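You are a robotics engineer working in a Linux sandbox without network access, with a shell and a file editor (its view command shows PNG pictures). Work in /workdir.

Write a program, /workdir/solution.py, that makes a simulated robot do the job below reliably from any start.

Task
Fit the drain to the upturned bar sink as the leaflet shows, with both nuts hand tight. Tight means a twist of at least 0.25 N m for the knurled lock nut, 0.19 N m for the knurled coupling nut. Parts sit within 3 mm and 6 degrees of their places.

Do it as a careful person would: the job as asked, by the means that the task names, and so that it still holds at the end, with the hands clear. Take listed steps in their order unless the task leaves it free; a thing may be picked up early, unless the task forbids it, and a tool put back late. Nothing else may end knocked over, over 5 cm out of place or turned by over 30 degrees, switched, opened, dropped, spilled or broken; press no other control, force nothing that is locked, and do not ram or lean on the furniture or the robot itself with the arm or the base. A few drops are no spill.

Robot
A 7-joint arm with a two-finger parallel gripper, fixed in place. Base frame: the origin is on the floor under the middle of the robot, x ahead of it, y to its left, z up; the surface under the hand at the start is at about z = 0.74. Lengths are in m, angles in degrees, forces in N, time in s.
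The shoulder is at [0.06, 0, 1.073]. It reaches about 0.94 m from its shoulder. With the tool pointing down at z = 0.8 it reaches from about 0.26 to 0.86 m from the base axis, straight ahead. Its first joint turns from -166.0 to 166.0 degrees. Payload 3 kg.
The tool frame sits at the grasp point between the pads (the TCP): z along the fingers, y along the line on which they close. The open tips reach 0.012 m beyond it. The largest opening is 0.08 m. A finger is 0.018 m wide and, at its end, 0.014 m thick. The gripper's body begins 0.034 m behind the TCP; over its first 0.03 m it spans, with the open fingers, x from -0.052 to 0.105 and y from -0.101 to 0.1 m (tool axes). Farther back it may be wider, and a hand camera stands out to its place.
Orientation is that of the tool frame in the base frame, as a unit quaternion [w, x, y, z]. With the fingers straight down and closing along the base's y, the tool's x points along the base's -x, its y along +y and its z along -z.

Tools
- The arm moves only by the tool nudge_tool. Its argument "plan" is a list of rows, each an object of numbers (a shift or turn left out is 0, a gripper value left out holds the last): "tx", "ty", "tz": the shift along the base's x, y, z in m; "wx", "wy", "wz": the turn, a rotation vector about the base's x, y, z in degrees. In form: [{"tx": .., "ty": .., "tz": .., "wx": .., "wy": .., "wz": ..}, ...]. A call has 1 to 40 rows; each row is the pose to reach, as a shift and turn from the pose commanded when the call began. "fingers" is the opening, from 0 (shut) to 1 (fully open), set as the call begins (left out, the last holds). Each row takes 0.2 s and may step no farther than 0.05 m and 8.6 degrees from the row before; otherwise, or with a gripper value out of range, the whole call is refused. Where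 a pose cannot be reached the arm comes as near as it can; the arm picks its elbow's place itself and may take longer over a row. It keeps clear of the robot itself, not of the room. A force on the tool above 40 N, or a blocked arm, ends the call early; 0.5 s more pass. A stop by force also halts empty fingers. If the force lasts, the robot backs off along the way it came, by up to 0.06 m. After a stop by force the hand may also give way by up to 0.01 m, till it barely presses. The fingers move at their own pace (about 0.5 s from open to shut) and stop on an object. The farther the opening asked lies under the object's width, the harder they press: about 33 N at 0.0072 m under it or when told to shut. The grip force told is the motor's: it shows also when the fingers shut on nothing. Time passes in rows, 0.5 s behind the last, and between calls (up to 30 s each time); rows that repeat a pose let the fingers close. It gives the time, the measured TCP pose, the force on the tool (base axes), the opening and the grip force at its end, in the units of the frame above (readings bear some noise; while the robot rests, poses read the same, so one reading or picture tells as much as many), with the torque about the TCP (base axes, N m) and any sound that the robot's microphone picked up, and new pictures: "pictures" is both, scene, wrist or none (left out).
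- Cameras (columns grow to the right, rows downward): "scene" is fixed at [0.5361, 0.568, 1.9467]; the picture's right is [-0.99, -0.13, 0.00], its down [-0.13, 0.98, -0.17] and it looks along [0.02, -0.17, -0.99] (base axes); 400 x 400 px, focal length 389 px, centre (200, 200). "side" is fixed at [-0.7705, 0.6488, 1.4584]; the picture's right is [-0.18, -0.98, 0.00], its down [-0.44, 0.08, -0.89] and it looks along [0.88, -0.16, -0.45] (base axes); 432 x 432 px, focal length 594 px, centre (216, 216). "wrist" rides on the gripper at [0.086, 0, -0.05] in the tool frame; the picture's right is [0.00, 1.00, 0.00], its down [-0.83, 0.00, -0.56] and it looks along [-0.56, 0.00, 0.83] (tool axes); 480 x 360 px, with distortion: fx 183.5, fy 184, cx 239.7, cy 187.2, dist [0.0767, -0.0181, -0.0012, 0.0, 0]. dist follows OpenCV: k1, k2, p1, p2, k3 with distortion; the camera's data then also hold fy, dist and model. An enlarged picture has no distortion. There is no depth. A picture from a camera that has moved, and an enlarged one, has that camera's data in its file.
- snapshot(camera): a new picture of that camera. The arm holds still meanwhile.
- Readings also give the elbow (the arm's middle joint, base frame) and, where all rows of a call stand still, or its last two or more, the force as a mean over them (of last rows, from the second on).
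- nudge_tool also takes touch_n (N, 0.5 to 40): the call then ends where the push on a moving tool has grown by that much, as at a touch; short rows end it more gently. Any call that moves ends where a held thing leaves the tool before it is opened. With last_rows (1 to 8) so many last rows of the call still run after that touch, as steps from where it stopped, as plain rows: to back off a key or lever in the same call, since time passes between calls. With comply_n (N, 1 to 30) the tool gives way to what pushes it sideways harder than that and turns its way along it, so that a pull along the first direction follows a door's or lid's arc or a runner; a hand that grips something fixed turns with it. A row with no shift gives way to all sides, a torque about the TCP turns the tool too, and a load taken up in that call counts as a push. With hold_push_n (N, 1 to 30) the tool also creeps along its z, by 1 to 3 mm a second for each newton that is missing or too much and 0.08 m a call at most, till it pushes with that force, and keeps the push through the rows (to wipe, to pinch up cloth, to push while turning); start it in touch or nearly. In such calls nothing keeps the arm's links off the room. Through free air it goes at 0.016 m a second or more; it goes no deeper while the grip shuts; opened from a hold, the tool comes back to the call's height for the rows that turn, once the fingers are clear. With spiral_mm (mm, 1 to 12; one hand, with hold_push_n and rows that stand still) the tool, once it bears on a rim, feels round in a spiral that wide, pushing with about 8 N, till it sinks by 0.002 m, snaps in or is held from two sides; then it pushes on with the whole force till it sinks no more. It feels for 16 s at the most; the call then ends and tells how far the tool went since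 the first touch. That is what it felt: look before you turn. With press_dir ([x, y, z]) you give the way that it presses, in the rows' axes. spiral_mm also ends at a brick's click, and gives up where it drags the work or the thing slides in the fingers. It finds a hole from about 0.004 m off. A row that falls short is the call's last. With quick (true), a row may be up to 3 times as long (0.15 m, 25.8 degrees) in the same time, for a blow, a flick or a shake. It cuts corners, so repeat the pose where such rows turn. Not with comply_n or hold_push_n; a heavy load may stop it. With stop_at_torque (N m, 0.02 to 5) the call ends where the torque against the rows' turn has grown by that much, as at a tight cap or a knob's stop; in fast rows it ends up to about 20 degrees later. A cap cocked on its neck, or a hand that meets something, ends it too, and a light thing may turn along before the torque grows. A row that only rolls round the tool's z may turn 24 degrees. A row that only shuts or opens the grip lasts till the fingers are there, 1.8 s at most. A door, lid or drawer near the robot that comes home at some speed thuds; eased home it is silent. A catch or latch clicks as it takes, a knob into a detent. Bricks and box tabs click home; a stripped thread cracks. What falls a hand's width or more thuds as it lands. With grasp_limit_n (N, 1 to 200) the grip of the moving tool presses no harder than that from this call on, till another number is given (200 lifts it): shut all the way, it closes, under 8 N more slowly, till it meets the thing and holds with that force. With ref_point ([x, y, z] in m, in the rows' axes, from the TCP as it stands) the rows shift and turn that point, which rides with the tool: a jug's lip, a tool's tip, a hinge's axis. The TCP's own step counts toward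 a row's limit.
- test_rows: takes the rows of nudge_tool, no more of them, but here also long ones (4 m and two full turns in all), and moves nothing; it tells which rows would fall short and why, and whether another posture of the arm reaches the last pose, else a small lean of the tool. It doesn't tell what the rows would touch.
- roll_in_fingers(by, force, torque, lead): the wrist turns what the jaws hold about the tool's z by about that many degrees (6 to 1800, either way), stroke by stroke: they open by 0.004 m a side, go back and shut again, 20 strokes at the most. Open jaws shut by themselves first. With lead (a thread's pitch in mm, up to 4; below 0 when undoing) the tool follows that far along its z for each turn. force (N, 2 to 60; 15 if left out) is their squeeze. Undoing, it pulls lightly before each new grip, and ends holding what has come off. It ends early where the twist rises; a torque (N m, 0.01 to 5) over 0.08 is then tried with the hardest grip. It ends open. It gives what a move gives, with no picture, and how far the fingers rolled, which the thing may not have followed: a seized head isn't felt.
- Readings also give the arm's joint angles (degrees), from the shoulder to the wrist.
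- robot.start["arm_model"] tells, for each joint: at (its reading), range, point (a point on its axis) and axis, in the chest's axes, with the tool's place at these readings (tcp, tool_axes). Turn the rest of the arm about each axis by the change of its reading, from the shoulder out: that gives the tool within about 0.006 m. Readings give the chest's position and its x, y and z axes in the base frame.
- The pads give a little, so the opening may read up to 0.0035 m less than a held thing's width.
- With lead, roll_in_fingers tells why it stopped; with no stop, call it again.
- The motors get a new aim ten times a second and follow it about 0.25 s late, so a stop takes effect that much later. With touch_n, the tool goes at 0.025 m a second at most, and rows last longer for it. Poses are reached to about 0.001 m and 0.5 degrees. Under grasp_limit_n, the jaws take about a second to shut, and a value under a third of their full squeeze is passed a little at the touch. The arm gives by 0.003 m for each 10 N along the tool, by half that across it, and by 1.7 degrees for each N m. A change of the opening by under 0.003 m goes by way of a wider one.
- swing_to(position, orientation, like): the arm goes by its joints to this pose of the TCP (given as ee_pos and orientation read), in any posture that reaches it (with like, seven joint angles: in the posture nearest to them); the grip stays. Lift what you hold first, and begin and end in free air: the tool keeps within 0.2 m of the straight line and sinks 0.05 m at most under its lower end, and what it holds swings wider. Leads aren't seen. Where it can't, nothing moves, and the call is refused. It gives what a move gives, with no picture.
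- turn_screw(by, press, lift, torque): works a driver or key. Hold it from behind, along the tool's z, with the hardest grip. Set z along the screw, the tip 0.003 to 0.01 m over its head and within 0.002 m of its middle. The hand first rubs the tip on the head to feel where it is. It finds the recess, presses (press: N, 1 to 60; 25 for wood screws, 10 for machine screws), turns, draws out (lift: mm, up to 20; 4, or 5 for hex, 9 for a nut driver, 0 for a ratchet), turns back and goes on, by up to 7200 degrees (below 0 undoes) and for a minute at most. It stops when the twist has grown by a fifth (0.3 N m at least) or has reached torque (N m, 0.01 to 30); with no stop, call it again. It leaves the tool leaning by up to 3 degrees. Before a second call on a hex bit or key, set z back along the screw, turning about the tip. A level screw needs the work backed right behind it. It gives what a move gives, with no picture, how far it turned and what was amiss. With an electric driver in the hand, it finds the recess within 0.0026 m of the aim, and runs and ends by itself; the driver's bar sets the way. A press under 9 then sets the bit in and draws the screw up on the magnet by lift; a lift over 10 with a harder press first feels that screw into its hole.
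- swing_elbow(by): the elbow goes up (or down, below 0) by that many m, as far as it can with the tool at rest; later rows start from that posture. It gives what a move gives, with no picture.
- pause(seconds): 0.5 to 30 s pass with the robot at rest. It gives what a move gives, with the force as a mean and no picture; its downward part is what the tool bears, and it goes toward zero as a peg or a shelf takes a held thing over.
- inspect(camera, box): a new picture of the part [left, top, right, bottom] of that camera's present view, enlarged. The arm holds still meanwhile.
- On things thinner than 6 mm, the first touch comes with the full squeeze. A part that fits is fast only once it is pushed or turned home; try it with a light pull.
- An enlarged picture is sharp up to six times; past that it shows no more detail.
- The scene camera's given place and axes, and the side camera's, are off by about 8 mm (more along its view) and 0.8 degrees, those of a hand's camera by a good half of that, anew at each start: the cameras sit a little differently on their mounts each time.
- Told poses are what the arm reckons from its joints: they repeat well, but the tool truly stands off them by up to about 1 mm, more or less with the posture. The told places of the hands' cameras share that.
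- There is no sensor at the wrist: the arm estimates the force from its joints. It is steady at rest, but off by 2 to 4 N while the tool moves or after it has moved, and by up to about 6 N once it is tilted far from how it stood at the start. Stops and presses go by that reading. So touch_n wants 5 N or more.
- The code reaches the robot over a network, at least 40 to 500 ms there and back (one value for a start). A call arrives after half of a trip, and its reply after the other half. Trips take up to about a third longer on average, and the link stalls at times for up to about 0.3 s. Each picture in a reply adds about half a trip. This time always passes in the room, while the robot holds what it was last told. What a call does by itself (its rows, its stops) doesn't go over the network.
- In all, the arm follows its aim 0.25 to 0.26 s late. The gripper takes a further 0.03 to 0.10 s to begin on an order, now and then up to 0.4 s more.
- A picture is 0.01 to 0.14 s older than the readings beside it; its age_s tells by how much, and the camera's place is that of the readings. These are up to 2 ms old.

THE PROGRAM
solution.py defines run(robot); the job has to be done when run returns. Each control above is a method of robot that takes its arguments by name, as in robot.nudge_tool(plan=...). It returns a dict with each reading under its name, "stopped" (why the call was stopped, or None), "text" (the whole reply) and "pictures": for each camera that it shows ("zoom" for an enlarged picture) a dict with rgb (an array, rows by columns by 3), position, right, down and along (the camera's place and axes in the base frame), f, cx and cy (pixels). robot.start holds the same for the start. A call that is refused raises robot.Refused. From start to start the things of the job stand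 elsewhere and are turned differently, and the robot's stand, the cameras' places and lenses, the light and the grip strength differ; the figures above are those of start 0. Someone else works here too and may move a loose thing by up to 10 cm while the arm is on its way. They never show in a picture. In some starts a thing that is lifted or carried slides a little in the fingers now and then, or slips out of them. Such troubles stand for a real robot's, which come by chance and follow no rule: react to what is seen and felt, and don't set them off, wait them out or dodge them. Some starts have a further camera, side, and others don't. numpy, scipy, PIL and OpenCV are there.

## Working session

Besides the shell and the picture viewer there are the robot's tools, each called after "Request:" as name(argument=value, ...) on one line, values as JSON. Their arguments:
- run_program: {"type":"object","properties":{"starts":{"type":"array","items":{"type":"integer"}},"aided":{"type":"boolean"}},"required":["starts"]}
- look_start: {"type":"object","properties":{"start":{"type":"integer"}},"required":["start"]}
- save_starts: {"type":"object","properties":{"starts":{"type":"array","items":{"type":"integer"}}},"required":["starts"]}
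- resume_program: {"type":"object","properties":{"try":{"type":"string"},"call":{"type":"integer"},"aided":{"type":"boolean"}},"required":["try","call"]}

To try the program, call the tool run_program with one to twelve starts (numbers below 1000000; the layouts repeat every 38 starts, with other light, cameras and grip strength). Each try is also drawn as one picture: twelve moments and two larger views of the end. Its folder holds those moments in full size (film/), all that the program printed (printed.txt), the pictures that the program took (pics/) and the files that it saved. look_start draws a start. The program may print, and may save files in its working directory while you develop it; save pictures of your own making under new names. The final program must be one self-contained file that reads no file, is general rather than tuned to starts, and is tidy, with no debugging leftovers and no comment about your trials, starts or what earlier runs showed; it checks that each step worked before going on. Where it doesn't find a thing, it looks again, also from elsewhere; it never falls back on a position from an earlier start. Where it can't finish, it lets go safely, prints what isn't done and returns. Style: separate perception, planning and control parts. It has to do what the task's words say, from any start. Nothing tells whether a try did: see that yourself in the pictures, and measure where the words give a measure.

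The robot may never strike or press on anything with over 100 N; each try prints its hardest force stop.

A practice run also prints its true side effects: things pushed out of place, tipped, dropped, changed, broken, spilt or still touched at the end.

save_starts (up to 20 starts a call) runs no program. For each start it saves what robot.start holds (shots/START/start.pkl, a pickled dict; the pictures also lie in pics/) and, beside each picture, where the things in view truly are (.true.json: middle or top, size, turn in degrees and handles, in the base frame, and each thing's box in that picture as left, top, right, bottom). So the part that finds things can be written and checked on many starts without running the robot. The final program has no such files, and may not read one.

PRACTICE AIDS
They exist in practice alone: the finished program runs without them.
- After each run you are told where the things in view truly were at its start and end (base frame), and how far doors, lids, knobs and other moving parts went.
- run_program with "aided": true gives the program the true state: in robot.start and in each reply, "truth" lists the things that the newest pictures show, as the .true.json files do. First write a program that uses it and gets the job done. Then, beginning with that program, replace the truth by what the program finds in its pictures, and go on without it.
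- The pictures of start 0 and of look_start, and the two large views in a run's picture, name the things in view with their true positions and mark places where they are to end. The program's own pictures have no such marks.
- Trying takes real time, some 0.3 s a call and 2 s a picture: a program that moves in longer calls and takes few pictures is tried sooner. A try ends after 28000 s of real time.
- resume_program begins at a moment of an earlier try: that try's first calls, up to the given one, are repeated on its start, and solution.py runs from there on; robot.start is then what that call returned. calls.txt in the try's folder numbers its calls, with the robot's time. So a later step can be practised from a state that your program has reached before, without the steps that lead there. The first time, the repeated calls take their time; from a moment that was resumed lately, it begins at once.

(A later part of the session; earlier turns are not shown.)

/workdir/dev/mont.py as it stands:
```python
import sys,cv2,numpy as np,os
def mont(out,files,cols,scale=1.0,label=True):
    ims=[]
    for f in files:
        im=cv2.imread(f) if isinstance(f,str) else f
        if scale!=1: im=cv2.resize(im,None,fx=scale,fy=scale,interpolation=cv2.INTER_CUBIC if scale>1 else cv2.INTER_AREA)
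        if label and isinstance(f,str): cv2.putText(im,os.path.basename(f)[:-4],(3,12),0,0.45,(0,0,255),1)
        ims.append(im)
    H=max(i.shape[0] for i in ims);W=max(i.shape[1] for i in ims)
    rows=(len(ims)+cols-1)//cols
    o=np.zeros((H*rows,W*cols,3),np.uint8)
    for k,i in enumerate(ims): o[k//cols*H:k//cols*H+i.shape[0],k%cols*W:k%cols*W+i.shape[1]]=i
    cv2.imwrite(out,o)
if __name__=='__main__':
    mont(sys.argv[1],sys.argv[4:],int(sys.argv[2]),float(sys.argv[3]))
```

View /workdir/dev/a.png

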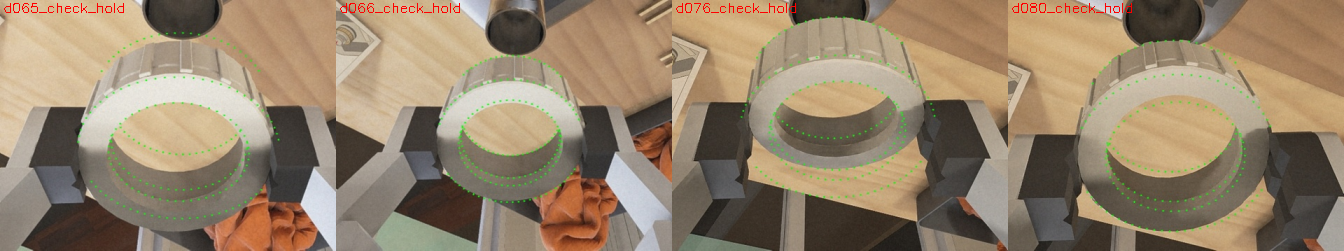

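```bash
cd /workdir && ls runs/031_start2/pics | grep png | sed -n '300,330p' | tr '\n' ' '; python3 dev/mont.py dev/a.png 3 1 runs/031_start2/d199_confirm.jpg runs/031_start2/d200_confirm.jpg runs/031_start2/d203_confirm.jpg $(ls runs/031_start2/pics/*.png | grep -A2 615_scene)
```

```text
587_zoom.png 588_zoom.png 597_zoom.png 598_zoom.png 600_zoom.png 601_zoom.png 602_zoom.png 605_zoom.png 615_scene.png 618_zoom.png 619_zoom.png 620_zoom.png 621_zoom.png 624_zoom.png 625_zoom.png 626_zoom.png 630_zoom.png 631_zoom.png 632_zoom.png 636_zoom.png 637_zoom.png 638_zoom.png 642_zoom.png 643_zoom.png 644_zoom.png 649_zoom.png 650_zoom.png 651_zoom.png 655_zoom.png 656_zoom.png 657_zoom.png 
```

View /workdir/dev/a.png

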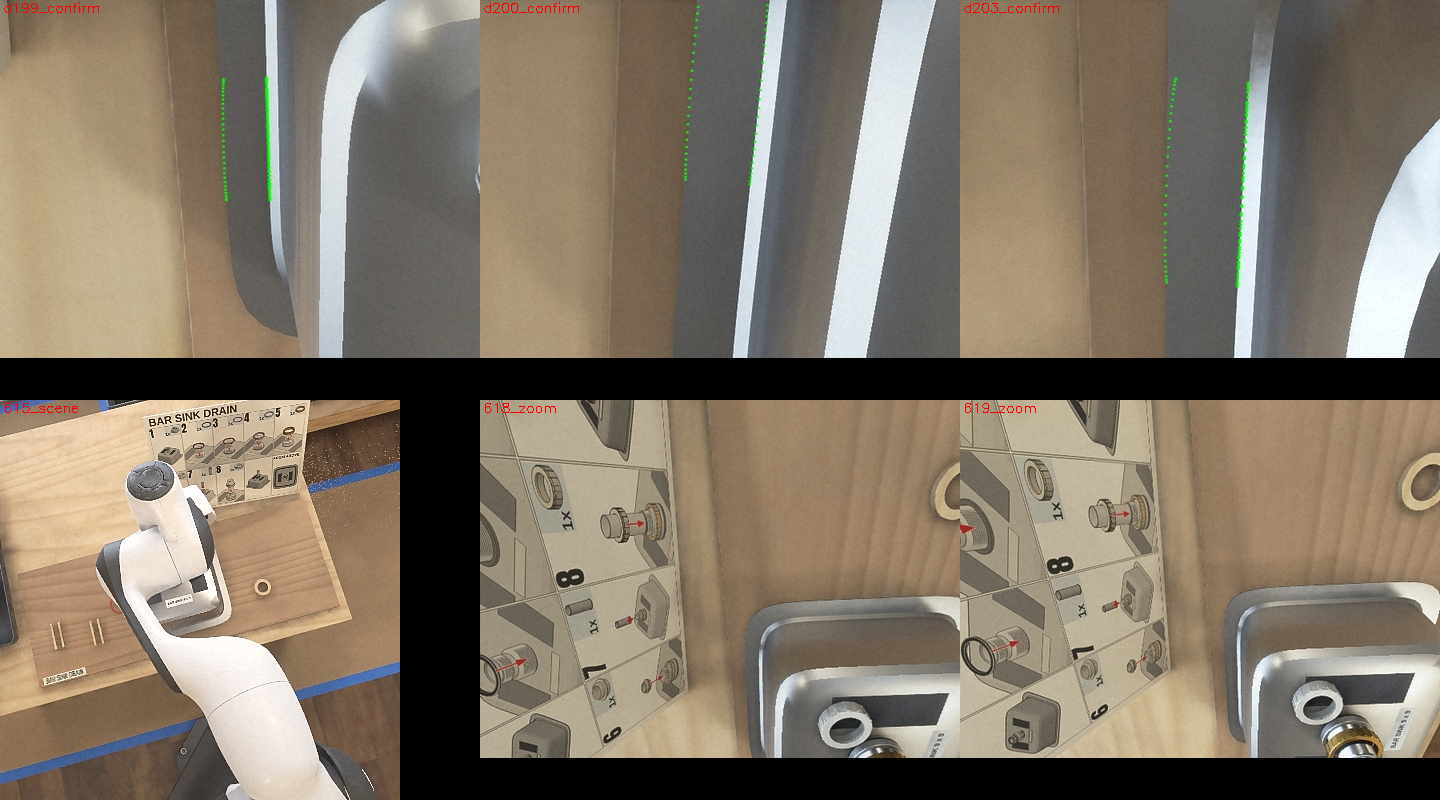

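```bash
cd /workdir && for s in 2 6; do awk '/DROPPED fibre/{f=1} /FAILED fibre/{f=0} f' runs/031_start$s/log.txt | grep -v "^  spot" | head -42 | cut -c1-200; echo; done
```

```text
DROPPED fibre friction ring ([0.343, 0.614, 0.755], 10)
>>> The fibre friction ring: forced drop.
   [237] nudge n3 {'fingers': 1.0} p[377.7 584.9 956.8] F[ 0.7  1.1 -0.4] Mz0.08 g79.9/0.0 j3 7 
   [240] nudge n12  p[ 189.4  668.4 1049.3] F[ 0.   1.6 -0.8] Mz0.1 g79.9/0.1 j3 7 
  #40 confirm 0.5s scale 2.7: pressure ring fit 0.52 col 1.00 p[346.9 662.8 750.4] tilt 0.9 err[ 2.9  1.8 -2.6] ttilt 0
  #41 confirm 0.4s scale 2.6: knurled lock nut fit 0.72 col 1.00 p[294.5 792.3 754.9] tilt 0.7 err[ 0.5  1.3 -0.1] ttilt 0
  #42 confirm 0.5s scale 2.7: pressure ring fit 0.52 col 1.00 p[346.8 662.8 750.6] tilt 0.8 err[ 2.8  1.8 -2.4] ttilt 0
  #43 confirm 0.3s scale 2.8: fibre friction ring fit 0.65 col 1.00 p[345.3 614.7 752.4] tilt 10.1 err[ 2.3  0.7 -2.6] ttilt 10
  #44 confirm 0.3s scale 2.7: wooden holder fit 0.35 col 1.00 p[346.2 662.6 751.6] tilt 3.5
  scan 19.4s SCAN n holder 0.56; ailpiece 0.60; ling nut 0.68; d washer 0.76; ure ring 0.52; ion ring 0.65; lock nut 0.72
   [253] nudge n11  p[335.9 594.7 939.1] F[ 1.1 -0.7 -0.2] Mz0.08 g79.9/0.0 j3 7 
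  #45 confirm 1.1s scale 3.9: pressure ring fit 0.57 col 1.00 p[344.5 662.5 752.7] tilt 1.1 err[ 0.5  1.5 -0.3] ttilt 0
  #46 confirm 0.4s scale 4.3: fibre friction ring fit 0.85 col 1.00 p[342.8 614.3 755. ] tilt 9.6 err[-0.2  0.3  0. ] ttilt 10
  #47 confirm 0.3s scale 3.3: knurled lock nut fit 0.62 col 1.00 p[293.8 791.2 755.9] tilt 1.0 err[-0.2  0.2  0.9] ttilt 0
  scan 14.7s SCAN n holder 0.56; ailpiece 0.60; ling nut 0.68; d washer 0.76; ure ring 0.57; lock nut 0.62; ion ring 0.85
>>> The fibre friction ring: there is no way to take it or to draw it nearer.
   [264] nudge n3 {'fingers': 1.0} p[335.9 594.8 939.2] F[ 1.5 -0.3  0.2] Mz0.11 g79.9/0.1 j3 7 
   [265] nudge n3  p[334.5 595.1 939.2] F[ 1.3 -0.3 -0.3] Mz0.13 g79.9/0.0 j3 7 
  #48 confirm 0.9s scale 3.9: pressure ring fit 0.56 col 1.00 p[344.2 662.4 752.6] tilt 1.0 err[ 0.2  1.4 -0.4] ttilt 0
  #49 confirm 0.5s scale 3.3: knurled lock nut fit 0.63 col 1.00 p[293.4 792.2 754.9] tilt 1.1 err[-0.6  1.2 -0.1] ttilt 0
  #50 confirm 0.4s scale 4.3: fibre friction ring fit 0.86 col 1.00 p[342.6 614.1 754.9] tilt 9.8 err[-0.4  0.1 -0.1] ttilt 10
  scan 12.4s SCAN n holder 0.56; ailpiece 0.60; ling nut 0.68; d washer 0.76; ure ring 0.56; lock nut 0.63; ion ring 0.86
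>>> The fibre friction ring: there is no way to take it or to draw it nearer.
   [276] nudge n3 {'fingers': 1.0} p[334.6 595.  939.2] F[ 1.   0.1 -0.3] Mz0.11 g79.9/0.0 j3 7 
   [278] nudge n3  p[333.1 594.6 939.4] F[ 1.2  0.9 -0.4] Mz0.07 g79.9/0.0 j3 7 
  #51 confirm 0.5s scale 3.9: pressure ring fit 0.56 col 1.00 p[344.3 662.5 752.5] tilt 1.1 err[ 0.3  1.5 -0.5] ttilt 0
  #52 confirm 0.3s scale 3.3: knurled lock nut fit 0.62 col 1.00 p[293.6 791.5 755.5] tilt 1.1 err[-0.4  0.5  0.5] ttilt 0
  #53 confirm 0.3s scale 4.3: fibre friction ring fit 0.85 col 1.00 p[342.6 614.2 755. ] tilt 9.9 err[-0.4  0.2 -0. ] ttilt 10
  scan 10.1s SCAN n holder 0.56; ailpiece 0.60; ling nut 0.68; d washer 0.76; ure ring 0.56; lock nut 0.62; ion ring 0.85
>>> The fibre friction ring: there is no way to take it or to draw it nearer.
   [288] nudge n3 {'fingers': 1.0} p[333.1 594.6 939.4] F[ 0.3  0.4 -0.2] Mz0.02 g79.9/0.0 j3 7 
   [289] nudge n3  p[334.  595.  938.4] F[-0.5  0.4 -0.4] Mz0.06 g79.9/0.1 j3 7 
  #54 confirm 0.8s scale 3.9: pressure ring fit 0.56 col 1.00 p[344.2 662.6 752.7] tilt 1.0 err[ 0.2  1.6 -0.3] ttilt 0
  #55 confirm 0.3s scale 3.3: knurled lock nut fit 0.62 col 1.00 p[293.5 792.  755.4] tilt 1.2 err[-0.5  1.   0.4] ttilt 0
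  #56 confirm 0.3s scale 4.3: fibre friction ring fit 0.85 col 1.00 p[342.6 614.8 754.3] tilt 9.4 err[-0.4  0.8 -0.7] ttilt 10
  scan 13.7s SCAN n holder 0.56; ailpiece 0.60; ling nut 0.68; d washer 0.76; ure ring 0.56; lock nut 0.62; ion ring 0.85
>>> The fibre friction ring: there is no way to take it or to draw it nearer.
   [300] nudge n3 {'fingers': 1.0} p[333.9 595.  938.4] F[-0.3 -0.4 -0.3] Mz0.03 g79.9/0.1 j3 7 
   [302] nudge n3  p[333.3 595.6 939.4] F[ 0.4 -1.3 -0.8] Mz0.03 g79.9/0.2 j3 7 
  #57 confirm 0.5s scale 3.9: pressure ring fit 0.57 col 1.00 p[344.4 662.6 752.8] tilt 1.0 err[ 0.4  1.6 -0.2] ttilt 0
  #58 confirm 0.4s scale 3.3: knurled lock nut fit 0.61 col 1.00 p[293.7 792.  755.4] tilt 1.1 err[-0.3  1.   0.4] ttilt 0
  #59 confirm 0.3s scale 4.3: fibre friction ring fit 0.86 col 1.00 p[342.8 614.7 754.6] tilt 9.4 err[-0.2  0.7 -0.4] ttilt 10

DROPPED fibre friction ring ([0.248, 0.58, 0.75], 0)
>>> The fibre friction ring: forced drop.
   [449] nudge n3 {'fingers': 1.0} p[306.3 559.1 923.8] F[-0.7 -0.8 -0.5] Mz-0.03 g79.6/0.0 j3 24 
   [451] nudge n9  p[ 261.8  530.9 1048.2] F[ 0.2  0.1 -1.5] Mz0.05 g79.6/0.1 j3 28 
   [453] swing n0 {'by': 0.2} p[ 261.8  530.9 1048.2] F[ 0.1  0.2 -1.6] Mz0.09 g79.6/0.1 j3 28 out of reach, approached as far as the arm can: row 1
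  #88 confirm 0.6s scale 2.8: knurled lock nut fit 0.75 col 1.00 p[415.  605.6 754.1] tilt 0.7 err[ 1.   0.6 -0.9] ttilt 0
  #89 confirm 0.3s scale 3.1: fibre friction ring fit 0.76 col 1.00 p[248.5 581.6 746. ] tilt 0.9 err[ 0.5  1.6 -4. ] ttilt 0
  #90 confirm 0.4s scale 2.4: pressure ring fit 0.54 col 1.00 p[357.2 732.5 748.9] tilt 0.6 err[ 2.2  4.5 -4.1] ttilt 0
  #91 confirm 0.3s scale 2.4: wooden holder fit 0.36 col 0.84 p[359.7 738.3 743.6] tilt 1.4
  #92 confirm 0.4s scale 2.5: knurled coupling nut fit 0.36 col 0.21 p[354.4 725.2 754. ] tilt 1.1 err[-385.6  517.2   -3. ] ttilt 0
  #93 confirm 0.3s scale 2.5: knurled coupling nut fit 0.35 col 0.21 p[354.  725.1 754.4] tilt 1.2 err[-386.   517.1   -2.6] ttilt 0
  #94 confirm 0.2s scale 2.6: flanged washer fit 0.26 col 0.73 p[344.2 715.2 768.6] tilt 17.0 err[-320.8  627.2   10.6] ttilt 0
  #95 confirm 0.2s scale 2.5: flanged washer fit 0.21 col 0.89 p[348.7 722.2 755.9] tilt 17.9 err[-316.3  634.2   -2.1] ttilt 0
  scan 23.1s SCAN ailpiece 0.63; r gasket 0.83; ure ring 0.54; lock nut 0.75; ion ring 0.76
   [468] nudge n8  p[242.  560.8 938.5] F[ 0.1 -0.7 -1.3] Mz0.06 g79.6/0.0 j3 28 
   [469] swing n0 {'by': 0.2} p[242.  560.8 938.5] F[ 0.3 -1.2 -1.2] Mz0.07 g79.6/0.0 j3 28 out of reach, approached as far as the arm can: row 1
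  #96 confirm 0.5s scale 3.1: pressure ring fit 0.65 col 1.00 p[356.6 731.1 751. ] tilt 0.1 err[ 1.6  3.1 -2. ] ttilt 0
  #97 confirm 0.3s scale 3.8: knurled lock nut fit 0.73 col 1.00 p[415.  605.3 754.4] tilt 0.4 err[ 1.   0.3 -0.6] ttilt 0
  #98 confirm 0.3s scale 4.3: fibre friction ring fit 0.83 col 1.00 p[248.5 580.9 747.5] tilt 1.1 err[ 0.5  0.9 -2.5] ttilt 0
  scan 15.3s SCAN ailpiece 0.63; r gasket 0.83; ure ring 0.65; lock nut 0.73; ion ring 0.83
  grasp 1.2s polar [610.8  72.  754.   60.    0.   -0. ] open 72 body 33
   [481] nudge n12  p[248.2 580.8 872. ] F[ 0.   0.2 -0.4] Mz0.03 g79.6/0.0 j3 34 
   [486] nudge n22 {'touch_n': 10} p[248.  580.6 782.3] F[-0.3 -1.  -0.6] Mz0.03 g79.6/0.0 j3 27 
  #99 confirm 0.4s scale 4.4: fibre friction ring fit 0.82 col 1.00 p[247.3 580.5 748.7] tilt 0.4 err[-0.7  0.5 -1.3] ttilt 0
  grasp 1.3s polar [610.   72.1 755.3  60.    0.   -0. ] open 72 body 34
   [490] nudge n3 {'touch_n': 10} p[247.2 580.5 783.2] F[ 0.  -0.1 -0.7] Mz0.14 g79.6/0.1 j3 27 
   [492] nudge n3 {'fingers': 0.9} p[247.2 580.5 783.2] F[ 0.2 -0.3 -1.2] Mz0.07 g73.5/0.0 j3 27 
   [495] nudge n13 {'touch_n': 6} p[247.8 580.1 760.7] F[-0.3 -0.2  0.4] Mz-0.13 g72.4/0.1 j3 26 stopped in row 12: the force on the tool changed by as much as was asked; the commanded po
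   [499] nudge n8 {'fingers': 0.0, 'grasp_limit_n': 8.0} p[247.5 579.9 760.8] F[-0.5  0.4  0.8] Mz-0.11 g57.2/11.1 j3 26 
   [501] nudge n5 {'touch_n': 15} p[246.8 580.4 783.6] F[-1.6 -0.6 -2.3] Mz-0.02 g57.2/10.7 j3 27 
  placing 0.3s polar [30.  -0.5  0.3]
   [506] nudge n20  p[498.5 385.6 930.3] F[-0.3 -0.4  0.3] Mz0.1 g57.2/10.9 j3 22 
  #100 check_hold 0.1s scale 5.8: fibre friction ring fit 0.41 col 1.00 p[499.3 385.9 920.7] tilt 0.1 err[ 0.3  0.9 -1.3] ttilt 3
  #101 check_hold 0.4s scale 3.8: fibre friction ring fit 0.48 col 1.00 p[500.1 386.6 920.4] tilt 1.5 err[ 1.1  1.6 -1.6] ttilt 3
  check_hold 3.9s held [-1.6 -1.   9.9] [ -0.3  -1.9 -57.3]
  #102 check_sink 0.1s scale 3.1: bar sink fit 0.65 col 1.00 p[499.4 385.6 906.1] tilt 0.0 err[ 0.4  0.6 -0.9] ttilt 0
   [510] nudge n3  p[497.2 385.2 922.7] F[-0.6 -0.3 -0.3] Mz0.01 g57.2/11.0 j3 21 
   [512] nudge n3  p[497.3 384.3 923.3] F[ 0.8  0.1 -0.5] Mz0.07 g57.2/11.2 j3 21 
   [513] nudge n3  p[497.1 384.4 922.8] F[-0.4  0.2 -0.9] Mz0.14 g57.2/11.6 j3 22 
   [518] nudge n21 {'touch_n': 6} p[497.4 384.7 876.3] F[-0.3 -0.1 -0.6] Mz0.1 g57.2/11.1 j3 20 
  lower 13.6s True foot -40.6
   [520] nudge n3 {'fingers': 0.865} p[497.4 384.6 876.4] F[-0.4 -0.4 -0.8] Mz0.16 g69.2/0.1 j3 20 
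```

```bash
cd /workdir && cat dev/t10.py; awk '/DROPPED flanged/{f=1} /FAILED flanged/{f=0} f' runs/031_start6/log.txt | grep -v "^  spot" | head -75 | cut -c1-200
```

```text
from lib import *
import time
from multiprocessing import Pool
def one(s):
    st=start_of(s); T=truth_of(s); K=Kinematics(st); sc=Scene(sink_of(s)); P=Planner(K,sc)
    for p in PARTS:
        if p.name in T: sc.note(Sighting(p,upright(T[p.name]['centre']),1.0))
    start=Pose(sc.sink.p+0.05*UP,hand_axes(P.bearing(sc.sink.p))); o=f'{s:2d} '
    for p in PARTS:
        if p not in sc.loose: continue
        t=time.time()
        try:
            g=P.grasp(start,p,sc.loose[p].pose); q=P.polar(g.pose)
            o+=f"|{q[3]:4.0f},{q[4]:2.0f},{q[5]:3.0f} o{P.overreach(g.pose)*1000:.0f} b{P.clearance([g.pose],BODY_POINTS)*1000:2.0f}"
        except NoWay:
            w=P.drawing_in(p,sc.loose[p].pose); d=w[-1].p-w[1].p; o+=f'| DRAW {P.polar(w[1])[3:]} {d} b{P.clearance(w[1:],BODY_POINTS):.3f} {time.time()-t:.0f}s'
            sc.loose[p].pose.p+=d*0.85; g=P.grasp(start,p,sc.loose[p].pose); o+=f' then {P.polar(g.pose)[3:]}'
        del sc.loose[p]
    for p in (LOCK_NUT,COUPLING_NUT):
        m=sc.on_axis(p,TIGHT_SEAT[p]).p
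        f,l=P.stroke(p,m); o+=f' {f},{l}'
        r=P.route(Pose(sc.sink.p+0.13*UP,start.R),P.on_nut(p,m,f+35,0.065),hand_points(0.08)); o+=f' z{max(x.p[2] for x in r):.2f}'
    return o
with Pool(2) as pool:
    for o in pool.map(one,range(38)): print(o)
DROPPED flanged washer ([0.608, 0.23, 0.758], 180)
>>> The flanged washer: forced drop.
   [2987] nudge n3 {'fingers': 1.0} p[608.  238.  960.7] F[-1.6 -1.9 -0.1] Mz0.1 g80.0/0.1 j3 -10 
   [2990] nudge n10  p[ 643.6  155.8 1047.5] F[-0.2 -1.8  0.4] Mz0.06 g80.0/0.1 j3 -17 
  #545 confirm 0.1s scale 3.3: chrome tailpiece fit 0.67 col 1.00 p[685.5 272.4 792.3] tilt 0.2 err[ 1.5  0.4 -1.7] ttilt 0
  #546 confirm 0.2s scale 3.4: wooden holder fit 0.53 col 1.00 p[621.6 167.5 741.1] tilt 3.2
  #547 confirm 0.3s scale 2.8: knurled coupling nut fit 0.71 col 1.00 p[741.  208.4 755.3] tilt 0.7 err[ 1.   0.4 -1.7] ttilt 0
  #548 confirm 0.2s scale 3.4: wooden holder fit 0.53 col 1.00 p[621.7 167.6 740.5] tilt 2.9
  #549 confirm 0.2s scale 3.5: flanged washer fit 0.74 col 1.00 p[608.2 230.1 756.9] tilt 180.0 err[ 0.2  0.1 -1.1] ttilt 180
  #550 confirm 0.4s scale 3.5: pressure ring fit 0.39 col 0.85 p[618.8 165.8 756.6] tilt 15.6 err[ 120.8 -219.2 -108.4] ttilt 0
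  #551 confirm 0.3s scale 3.6: knurled lock nut fit 0.38 col 0.72 p[618.6 165.4 758.6] tilt 14.8 err[ 133.6 -260.6 -124.4] ttilt 45
  scan 20.0s SCAN r gasket 0.75; lock nut 0.67; n holder 0.53; ailpiece 0.67; ling nut 0.71; d washer 0.74
   [3010] nudge n9  p[588.5 222.5 937.8] F[-0.8 -1.4  0.5] Mz0.1 g80.0/0.0 j3 -15 
  #552 confirm 0.3s scale 4.4: wooden holder fit 0.60 col 1.00 p[624.4 165.4 743.7] tilt 1.9
  #553 confirm 0.1s scale 3.2: chrome tailpiece fit 0.73 col 0.73 p[686.1 272.3 792.9] tilt 0.2 err[ 2.1  0.3 -1.1] ttilt 0
  #554 confirm 0.3s scale 3.5: knurled coupling nut fit 0.65 col 1.00 p[741.9 208.2 755.3] tilt 0.3 err[ 1.9  0.2 -1.7] ttilt 0
  #555 confirm 0.2s scale 4.5: flanged washer fit 0.80 col 1.00 p[608.4 229.9 757.3] tilt 180.0 err[ 0.4 -0.1 -0.7] ttilt 180
  scan 12.6s SCAN r gasket 0.75; lock nut 0.67; ailpiece 0.59; n holder 0.60; ling nut 0.65; d washer 0.80
  grasp 0.5s polar [594.7  22.8 764.4  70.    0.  -22. ] open 52 body 10
   [3024] nudge n14  p[608.8 231.  872.3] F[ 0.8 -1.2  1.8] Mz0.2 g80.0/0.1 j3 10 
   [3028] nudge n17 {'touch_n': 10} p[609.1 230.7 812.2] F[ 1.1 -0.8  1.4] Mz0.24 g80.0/0.1 j3 10 
  #556 confirm 0.2s scale 5.8: flanged washer fit 0.77 col 1.00 p[608.1 229.7 757.6] tilt 179.8 err[ 0.1 -0.3 -0.4] ttilt 180
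  grasp 0.5s polar [594.3  22.7 764.7  70.   -0.  -22. ] open 52 body 10
   [3031] nudge n3 {'touch_n': 10} p[608.3 230.6 812.3] F[ 1.7 -1.1  1.4] Mz0.2 g80.0/0.0 j3 10 
   [3034] nudge n3 {'fingers': 0.65} p[608.3 230.6 812.3] F[ 0.6 -0.6  1. ] Mz0.18 g52.2/0.0 j3 10 
   [3038] nudge n11 {'touch_n': 6} p[608.8 230.3 764.4] F[ 1.2 -1.4  1.7] Mz0.16 g52.2/0.0 j3 12 
   [3041] nudge n8 {'fingers': 0.0, 'grasp_limit_n': 15.0} p[608.8 230.3 764.6] F[ 1.7 -1.2  1.7] Mz0.13 g34.4/12.5 j3 12 
   [3044] nudge n10 {'touch_n': 15} p[608.1 230.7 812.5] F[ 2.1 -1.2 -0.5] Mz0.14 g34.4/12.4 j3 11 
  #557 check_hold 0.1s scale 7.6: flanged washer fit 0.27 col 1.00 p[604.3 233.  805.6] tilt 171.5 err[-4.7  3.  -3.4] ttilt 165
  #558 check_hold 0.2s scale 3.7: flanged washer fit 0.17 col 1.00 p[606.1 245.5 796.6] tilt 179.3 err[ -2.9  15.5 -12.4] ttilt 165
>>> The flanged washer: it cannot be made out in the fingers.
   [3048] nudge n8 {'touch_n': 10} p[609.  231.1 784. ] F[ 1.6 -1.4  1.8] Mz0.23 g34.4/12.2 j3 12 
   [3051] nudge n8 {'touch_n': 7} p[608.9 231.4 763.9] F[ 1.7 -1.3  2.2] Mz0.21 g34.2/12.0 j3 12 stopped in row 8: the force on the tool changed by as much as was asked; the commanded pos
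   [3053] nudge n3 {'fingers': 0.578} p[608.8 231.4 763.9] F[ 1.7 -1.1  1.6] Mz0.23 g46.2/0.0 j3 12 
   [3054] nudge n3 {'fingers': 0.652} p[609.8 231.4 763.8] F[ 1.  -2.1  1.5] Mz0.08 g52.2/0.1 j3 12 
   [3058] nudge n7 {'touch_n': 20} p[609.1 230.9 803.6] F[ 0.6 -1.5 -0.5] Mz0.04 g52.2/0.0 j3 12 
   [3061] nudge n11  p[599.7 210.9 938.3] F[-0.3 -0.9 -0.2] Mz0.07 g52.2/0.1 j3 -5 
   [3063] nudge n3 {'fingers': 1.0} p[599.7 210.9 938.2] F[ 0.3 -1.4 -0.1] Mz0.03 g80.0/0.1 j3 -5 
  #559 confirm 0.1s scale 3.2: chrome tailpiece fit 0.73 col 0.84 p[685.7 272.9 792.6] tilt 0.2 err[ 1.7  0.9 -1.4] ttilt 0
  #560 confirm 0.2s scale 4.5: wooden holder fit 0.67 col 1.00 p[620.4 167.7 746.3] tilt 2.3
  #561 confirm 0.2s scale 4.1: knurled coupling nut fit 0.66 col 1.00 p[741.  208.7 755.3] tilt 0.1 err[ 1.   0.7 -1.7] ttilt 0
  #562 confirm 0.2s scale 4.4: flanged washer fit 0.80 col 1.00 p[612.5 230.6 757.3] tilt 179.9 err[ 0.5  0.6 -0.7] ttilt 180
  scan 13.1s SCAN r gasket 0.75; lock nut 0.67; ailpiece 0.65; ling nut 0.66; n holder 0.67; d washer 0.80
  grasp 0.5s polar [598.7  22.7 764.4  70.   -0.  -22. ] open 52 body 10
   [3076] nudge n8  p[612.8 231.  872.7] F[ 0.  -1.4  1.5] Mz0.04 g80.0/0.0 j3 12 
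   [3080] nudge n17 {'touch_n': 10} p[612.6 230.7 812.7] F[ 0.9 -1.5  2.3] Mz0.15 g80.0/0.0 j3 11 
  #563 confirm 0.2s scale 5.8: flanged washer fit 0.78 col 1.00 p[612.5 230.1 757.5] tilt 179.9 err[ 0.5  0.1 -0.5] ttilt 180
  grasp 0.5s polar [598.6  22.6 764.6  70.   -0.  -22. ] open 52 body 10
   [3083] nudge n3 {'touch_n': 10} p[612.6 230.7 812.7] F[ 1.6 -1.8  1.7] Mz0.14 g80.0/0.2 j3 11 
   [3086] nudge n3 {'fingers': 0.65} p[612.7 230.2 813.1] F[ 1.  -2.1  0.1] Mz0.26 g52.1/0.1 j3 11 
   [3089] nudge n11 {'touch_n': 6} p[612.4 230.4 764.6] F[-0.3 -0.9  1.2] Mz0.12 g52.1/0.0 j3 12 
   [3093] nudge n8 {'fingers': 0.0, 'grasp_limit_n': 15.0} p[612.4 230.5 764.6] F[ 0.9 -0.5  1.6] Mz0.1 g35.0/12.2 j3 12 
   [3096] nudge n10 {'touch_n': 15} p[612.5 230.7 813.4] F[ 0.6 -2.2  0. ] Mz0.12 g33.8/11.7 j3 12 
  #564 check_hold 0.1s scale 7.3: flanged washer fit 0.32 col 1.00 p[608.4 234.9 804.2] tilt 172.4 err[-4.6  4.9 -3.8] ttilt 167
  #565 check_hold 0.2s scale 3.7: flanged washer fit 0.20 col 1.00 p[609.4 244.1 795.2] tilt 179.0 err[ -3.6  14.1 -12.8] ttilt 167
>>> The flanged washer: it cannot be made out in the fingers.
   [3100] nudge n8 {'touch_n': 10} p[612.4 230.3 785.3] F[ 1.3 -2.1  1.3] Mz0.09 g33.8/12.2 j3 13 
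   [3103] nudge n8 {'touch_n': 7} p[612.4 229.9 765.8] F[ 2.1 -1.7  2.9] Mz0.25 g33.8/11.8 j3 13 stopped in row 8: the force on the tool changed by as much as was asked; the commanded pos
   [3105] nudge n3 {'fingers': 0.572} p[612.2 231.1 765.8] F[ 1.4 -1.7  1.3] Mz0.26 g46.0/0.0 j3 13 
   [3106] nudge n3 {'fingers': 0.65} p[612.2 231.1 765.8] F[ 1.4 -1.7  1.2] Mz0.3 g51.9/0.0 j3 13 
   [3109] nudge n7 {'touch_n': 20} p[612.3 230.8 806.2] F[ 0.5 -1.9  0.4] Mz0.02 g51.9/0.1 j3 13 
   [3113] nudge n11  p[604.4 210.4 938.3] F[-0.6 -1.   0.1] Mz0.13 g51.9/0.1 j3 -3 
   [3114] nudge n3 {'fingers': 1.0} p[604.3 210.4 938.3] F[-0.1 -0.7  0. ] Mz0.07 g80.0/0.0 j3 -3 
  #566 confirm 0.1s scale 3.2: chrome tailpiece fit 0.74 col 0.86 p[685.5 272.9 792.6] tilt 0.2 err[ 1.5  0.9 -1.4] ttilt 0
  #567 confirm 0.2s scale 4.2: knurled coupling nut fit 0.78 col 1.00 p[740.9 208.7 755.2] tilt 0.1 err[ 0.9  0.7 -1.8] ttilt 0
  #568 confirm 0.2s scale 4.4: wooden holder fit 0.64 col 1.00 p[620.5 167.6 745.3] tilt 1.4
  #569 confirm 0.2s scale 4.5: flanged washer fit 0.81 col 1.00 p[615.5 229.7 757.3] tilt 179.8 err[ 0.5  0.7 -0.7] ttilt 180
  scan 11.8s SCAN r gasket 0.75; lock nut 0.67; n holder 0.64; ailpiece 0.67; ling nut 0.78; d washer 0.81
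  grasp 0.5s polar [601.2  22.5 764.4  70.    0.  -22. ] open 52 body 12
   [3127] nudge n8  p[616.1 229.5 872.5] F[ 0.2 -2.7  1. ] Mz0.1 g80.0/0.0 j3 12 
   [3132] nudge n17 {'touch_n': 10} p[615.5 229.1 811.8] F[ 0.3 -1.9  2.4] Mz0.14 g80.0/0.0 j3 12 
  #570 confirm 0.2s scale 5.9: flanged washer fit 0.85 col 1.00 p[615.6 229.5 757.7] tilt 179.8 err[ 0.6  0.5 -0.3] ttilt 180
  grasp 0.5s polar [601.2  22.5 764.9  70.    0.  -22. ] open 52 body 12
   [3134] nudge n3 {'touch_n': 10} p[615.5 229.1 811.9] F[-0.5 -2.3  1.5] Mz0.02 g80.0/0.1 j3 12 
   [3138] nudge n3 {'fingers': 0.65} p[615.6 229.3 812.8] F[ 0.4 -1.7  0.9] Mz-0.02 g51.9/0.0 j3 12 
```

```bash
cd /workdir && python3 dev/mont.py dev/a.png 3 1 runs/031_start6/d556_confirm.jpg runs/031_start6/d557_check_hold.jpg runs/031_start6/d564_check_hold.jpg; ls runs/031_start7/ | grep -c jpg; awk '/DROPPED chrome/{f=1} f' runs/031_start7/log.txt | grep -v "^   \[" | head -20 | cut -c1-220;  awk '/DROPPED chrome/{f=1} f' runs/031_start8/log.txt | grep -v "^   \[" | head -24 | cut -c1-220
```

```text
192
DROPPED chrome tailpiece ([0.55, 0.411, 0.767], 93)
>>> The chrome tailpiece: forced drop.
  spot 9.7s sc 1.2 ailpiece 0.38/1.0 [447.6 314.2 768.4] T90; ailpiece 0.46/1.0 [726.7 577.5 757.3] T89; ailpiece 0.41/1.0 [798.2 512.6 758.7] T91; ailpiece 0.41/1.0 [597.5 584.3 758.1] T91; ailpiece 0.36/1.0 [481.9 348.
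  #127 confirm 0.2s scale 2.5: chrome tailpiece fit 0.52 col 1.00 p[655.1 639.7 798. ] tilt 90.2 err[105.1 228.7  31. ] ttilt 93
  #128 confirm 0.2s scale 2.3: chrome tailpiece fit 0.56 col 1.00 p[721.8 573.8 764.1] tilt 91.4 err[171.8 162.8  -2.9] ttilt 93
  scan 25.1s SCAN ion ring 0.68; ling nut 0.64; n holder 0.56; ailpiece 0.55
  spot 4.8s sc 1.1 ailpiece 0.41/1.0 [756.2 646.3 758.1] T91; ailpiece 0.42/1.0 [597.2 583.7 756.7] T93; ailpiece 0.46/1.0 [848.9 556.6 760. ] T89; ailpiece 0.41/1.0 [730.5 617.3 754.2] T92; ailpiece 0.27/1.0 [678.6 545.
  spot 0.4s sc 1.3 n holder 0.30/1.0 [684.4 673.3 743.6] T1
  #129 confirm 0.2s scale 3.2: chrome tailpiece fit 0.30 col 1.00 p[715.7 572.5 765.3] tilt 92.1 err[165.7 161.5  -1.7] ttilt 93
  #130 confirm 0.5s scale 2.7: chrome tailpiece fit 0.49 col 1.00 p[856.7 561.4 756.6] tilt 86.9 err[306.7 150.4 -10.4] ttilt 93
  #131 confirm 0.3s scale 3.6: chrome tailpiece fit 0.60 col 1.00 p[600.  588.9 747.2] tilt 86.8 err[ 50.  177.9 -19.8] ttilt 93
  #132 confirm 0.3s scale 2.9: wooden holder fit 0.30 col 1.00 p[685.6 672.9 743.6] tilt 2.1
  scan 19.1s SCAN ion ring 0.68; ling nut 0.64; n holder 0.56; ailpiece 0.60
  spot 6.5s sc 1.1 ailpiece 0.49/1.0 [626.1 607.7 757. ] T92; ailpiece 0.38/1.0 [715.2 556.3 757.7] T90; ailpiece 0.64/1.0 [695.8 700.3 766.9] T92; ailpiece 0.35/1.0 [597.3 583.8 759.2] T92; ailpiece 0.27/1.0 [598.7 618.
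  #133 confirm 0.2s scale 3.6: chrome tailpiece fit 0.38 col 1.00 p[597.4 584.5 752.8] tilt 85.4 err[ 47.4 173.5 -14.2] ttilt 93
  #134 confirm 0.2s scale 2.8: chrome tailpiece fit 0.40 col 1.00 p[706.6 713.5 759.3] tilt 88.5 err[156.6 302.5  -7.7] ttilt 93
  #135 confirm 0.2s scale 3.5: chrome tailpiece fit 0.49 col 1.00 p[625.3 605.7 760.9] tilt 86.8 err[ 75.3 194.7  -6.1] ttilt 93
  #136 confirm 0.2s scale 3.4: chrome tailpiece fit 0.42 col 1.00 p[645.6 631.3 771.6] tilt 92.2 err[ 95.6 220.3   4.6] ttilt 93
  #137 confirm 0.2s scale 2.7: chrome tailpiece fit 0.51 col 1.00 p[807.1 621.2 749.9] tilt 86.4 err[257.1 210.2 -17.1] ttilt 93
  #138 confirm 0.2s scale 3.3: chrome tailpiece fit 0.49 col 1.00 p[714.1 555.7 761.9] tilt 87.8 err[164.1 144.7  -5.1] ttilt 93
DROPPED chrome tailpiece ([0.675, 0.331, 0.761], 97)
>>> The chrome tailpiece: forced drop.
  spot 0.6s sc 0.8 ure ring 0.42/0.9 [499.7 256.2 754. ] T0; ure ring 0.43/0.6 [478.5 167.7 749.5] T0
  spot 0.5s sc 0.9 lock nut 0.50/0.9 [477.8 167.1 755.4] T8
  spot 7.0s sc 0.6 ailpiece 0.28/1.0 [719.8 325.5 758.1] T93; ailpiece 0.38/0.8 [677.1 338.8 758.1] T92; ailpiece 0.26/1.0 [697.7 308.1 752.6] T94
  spot 0.4s sc 0.8 ling nut 0.66/1.0 [498.6 254.5 757. ] T2; ling nut 0.61/0.4 [477.2 166.9 748.7] T2
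  spot 0.4s sc 0.9 n holder 0.70/1.0 [479.4 168.6 743.7] T0; n holder 0.52/1.0 [501.  258.3 751.9] T0
  #340 confirm 0.2s scale 3.3: wooden holder fit 0.59 col 0.99 p[479.4 168.5 740.2] tilt 1.2
  #341 confirm 0.3s scale 3.2: knurled coupling nut fit 0.69 col 1.00 p[498.6 254.1 757.5] tilt 1.1 err[-0.4  1.1  0.5] ttilt 0
  #342 confirm 0.2s scale 2.5: chrome tailpiece fit 0.37 col 0.85 p[675.1 335.9 763.6] tilt 92.1 err[0.1 4.9 2.6] ttilt 97
  #343 confirm 0.2s scale 2.3: chrome tailpiece fit 0.16 col 1.00 p[723.8 326.6 762.3] tilt 93.3 err[48.8 -4.4  1.3] ttilt 97
  #344 confirm 0.2s scale 2.4: chrome tailpiece fit 0.12 col 1.00 p[702.6 313.3 751.8] tilt 94.5 err[ 27.6 -17.7  -9.2] ttilt 97
  scan 24.3s SCAN ure ring 0.58; ion ring 0.68; n holder 0.59; ling nut 0.69
  spot 0.6s sc 1.0 ure ring 0.35/1.0 [501.6 252.4 753.8] T0
  spot 7.5s sc 0.6 ailpiece 0.51/0.8 [723.9 525.4 757.1] T91; ailpiece 0.53/0.9 [799.9 464.2 758.6] T88; ailpiece 0.48/0.9 [724.5 521.4 747.7] T91; ailpiece 0.45/1.0 [780.3 450.  747.5] T92; ailpiece 0.56/0.7 [672.8 600.
  spot 0.4s sc 1.0 ling nut 0.70/1.0 [500.3 253.4 757. ] T2; ling nut 0.26/1.0 [740.1 429.7 747.9] T1
  spot 0.4s sc 1.0 n holder 0.44/1.0 [502.7 251.6 751.8] T0
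  #345 confirm 0.3s scale 3.9: knurled coupling nut fit 0.67 col 1.00 p[499.8 253.9 758.1] tilt 0.7 err[0.8 0.9 1.1] ttilt 0
  #346 confirm 0.2s scale 2.3: chrome tailpiece fit 0.63 col 1.00 p[795.2 460.4 763. ] tilt 87.2 err[120.2 129.4   2. ] ttilt 97
  scan 22.6s SCAN ure ring 0.58; ion ring 0.68; n holder 0.59; ailpiece 0.63; ling nut 0.67
  spot 3.5s sc 1.3 ailpiece 0.27/1.0 [673.5 493.1 756. ] T91; ailpiece 0.44/1.0 [812.5 374.1 751.1] T90; ailpiece 0.39/1.0 [833.2 386.7 755. ] T91; ailpiece 0.25/1.0 [684.  503.  753.6] T91; ailpiece 0.31/1.0 [770.7 592.
  spot 0.3s sc 1.2 ling nut 0.28/1.0 [828.9 460.4 747.9] T0
  spot 0.2s sc 1.1 n holder 0.27/1.0 [833.4 464.4 742.9] T3
  #347 confirm 0.2s scale 2.8: chrome tailpiece fit 0.60 col 1.00 p[792.3 465.9 751.7] tilt 95.3 err[117.3 134.9  -9.3] ttilt 97
```

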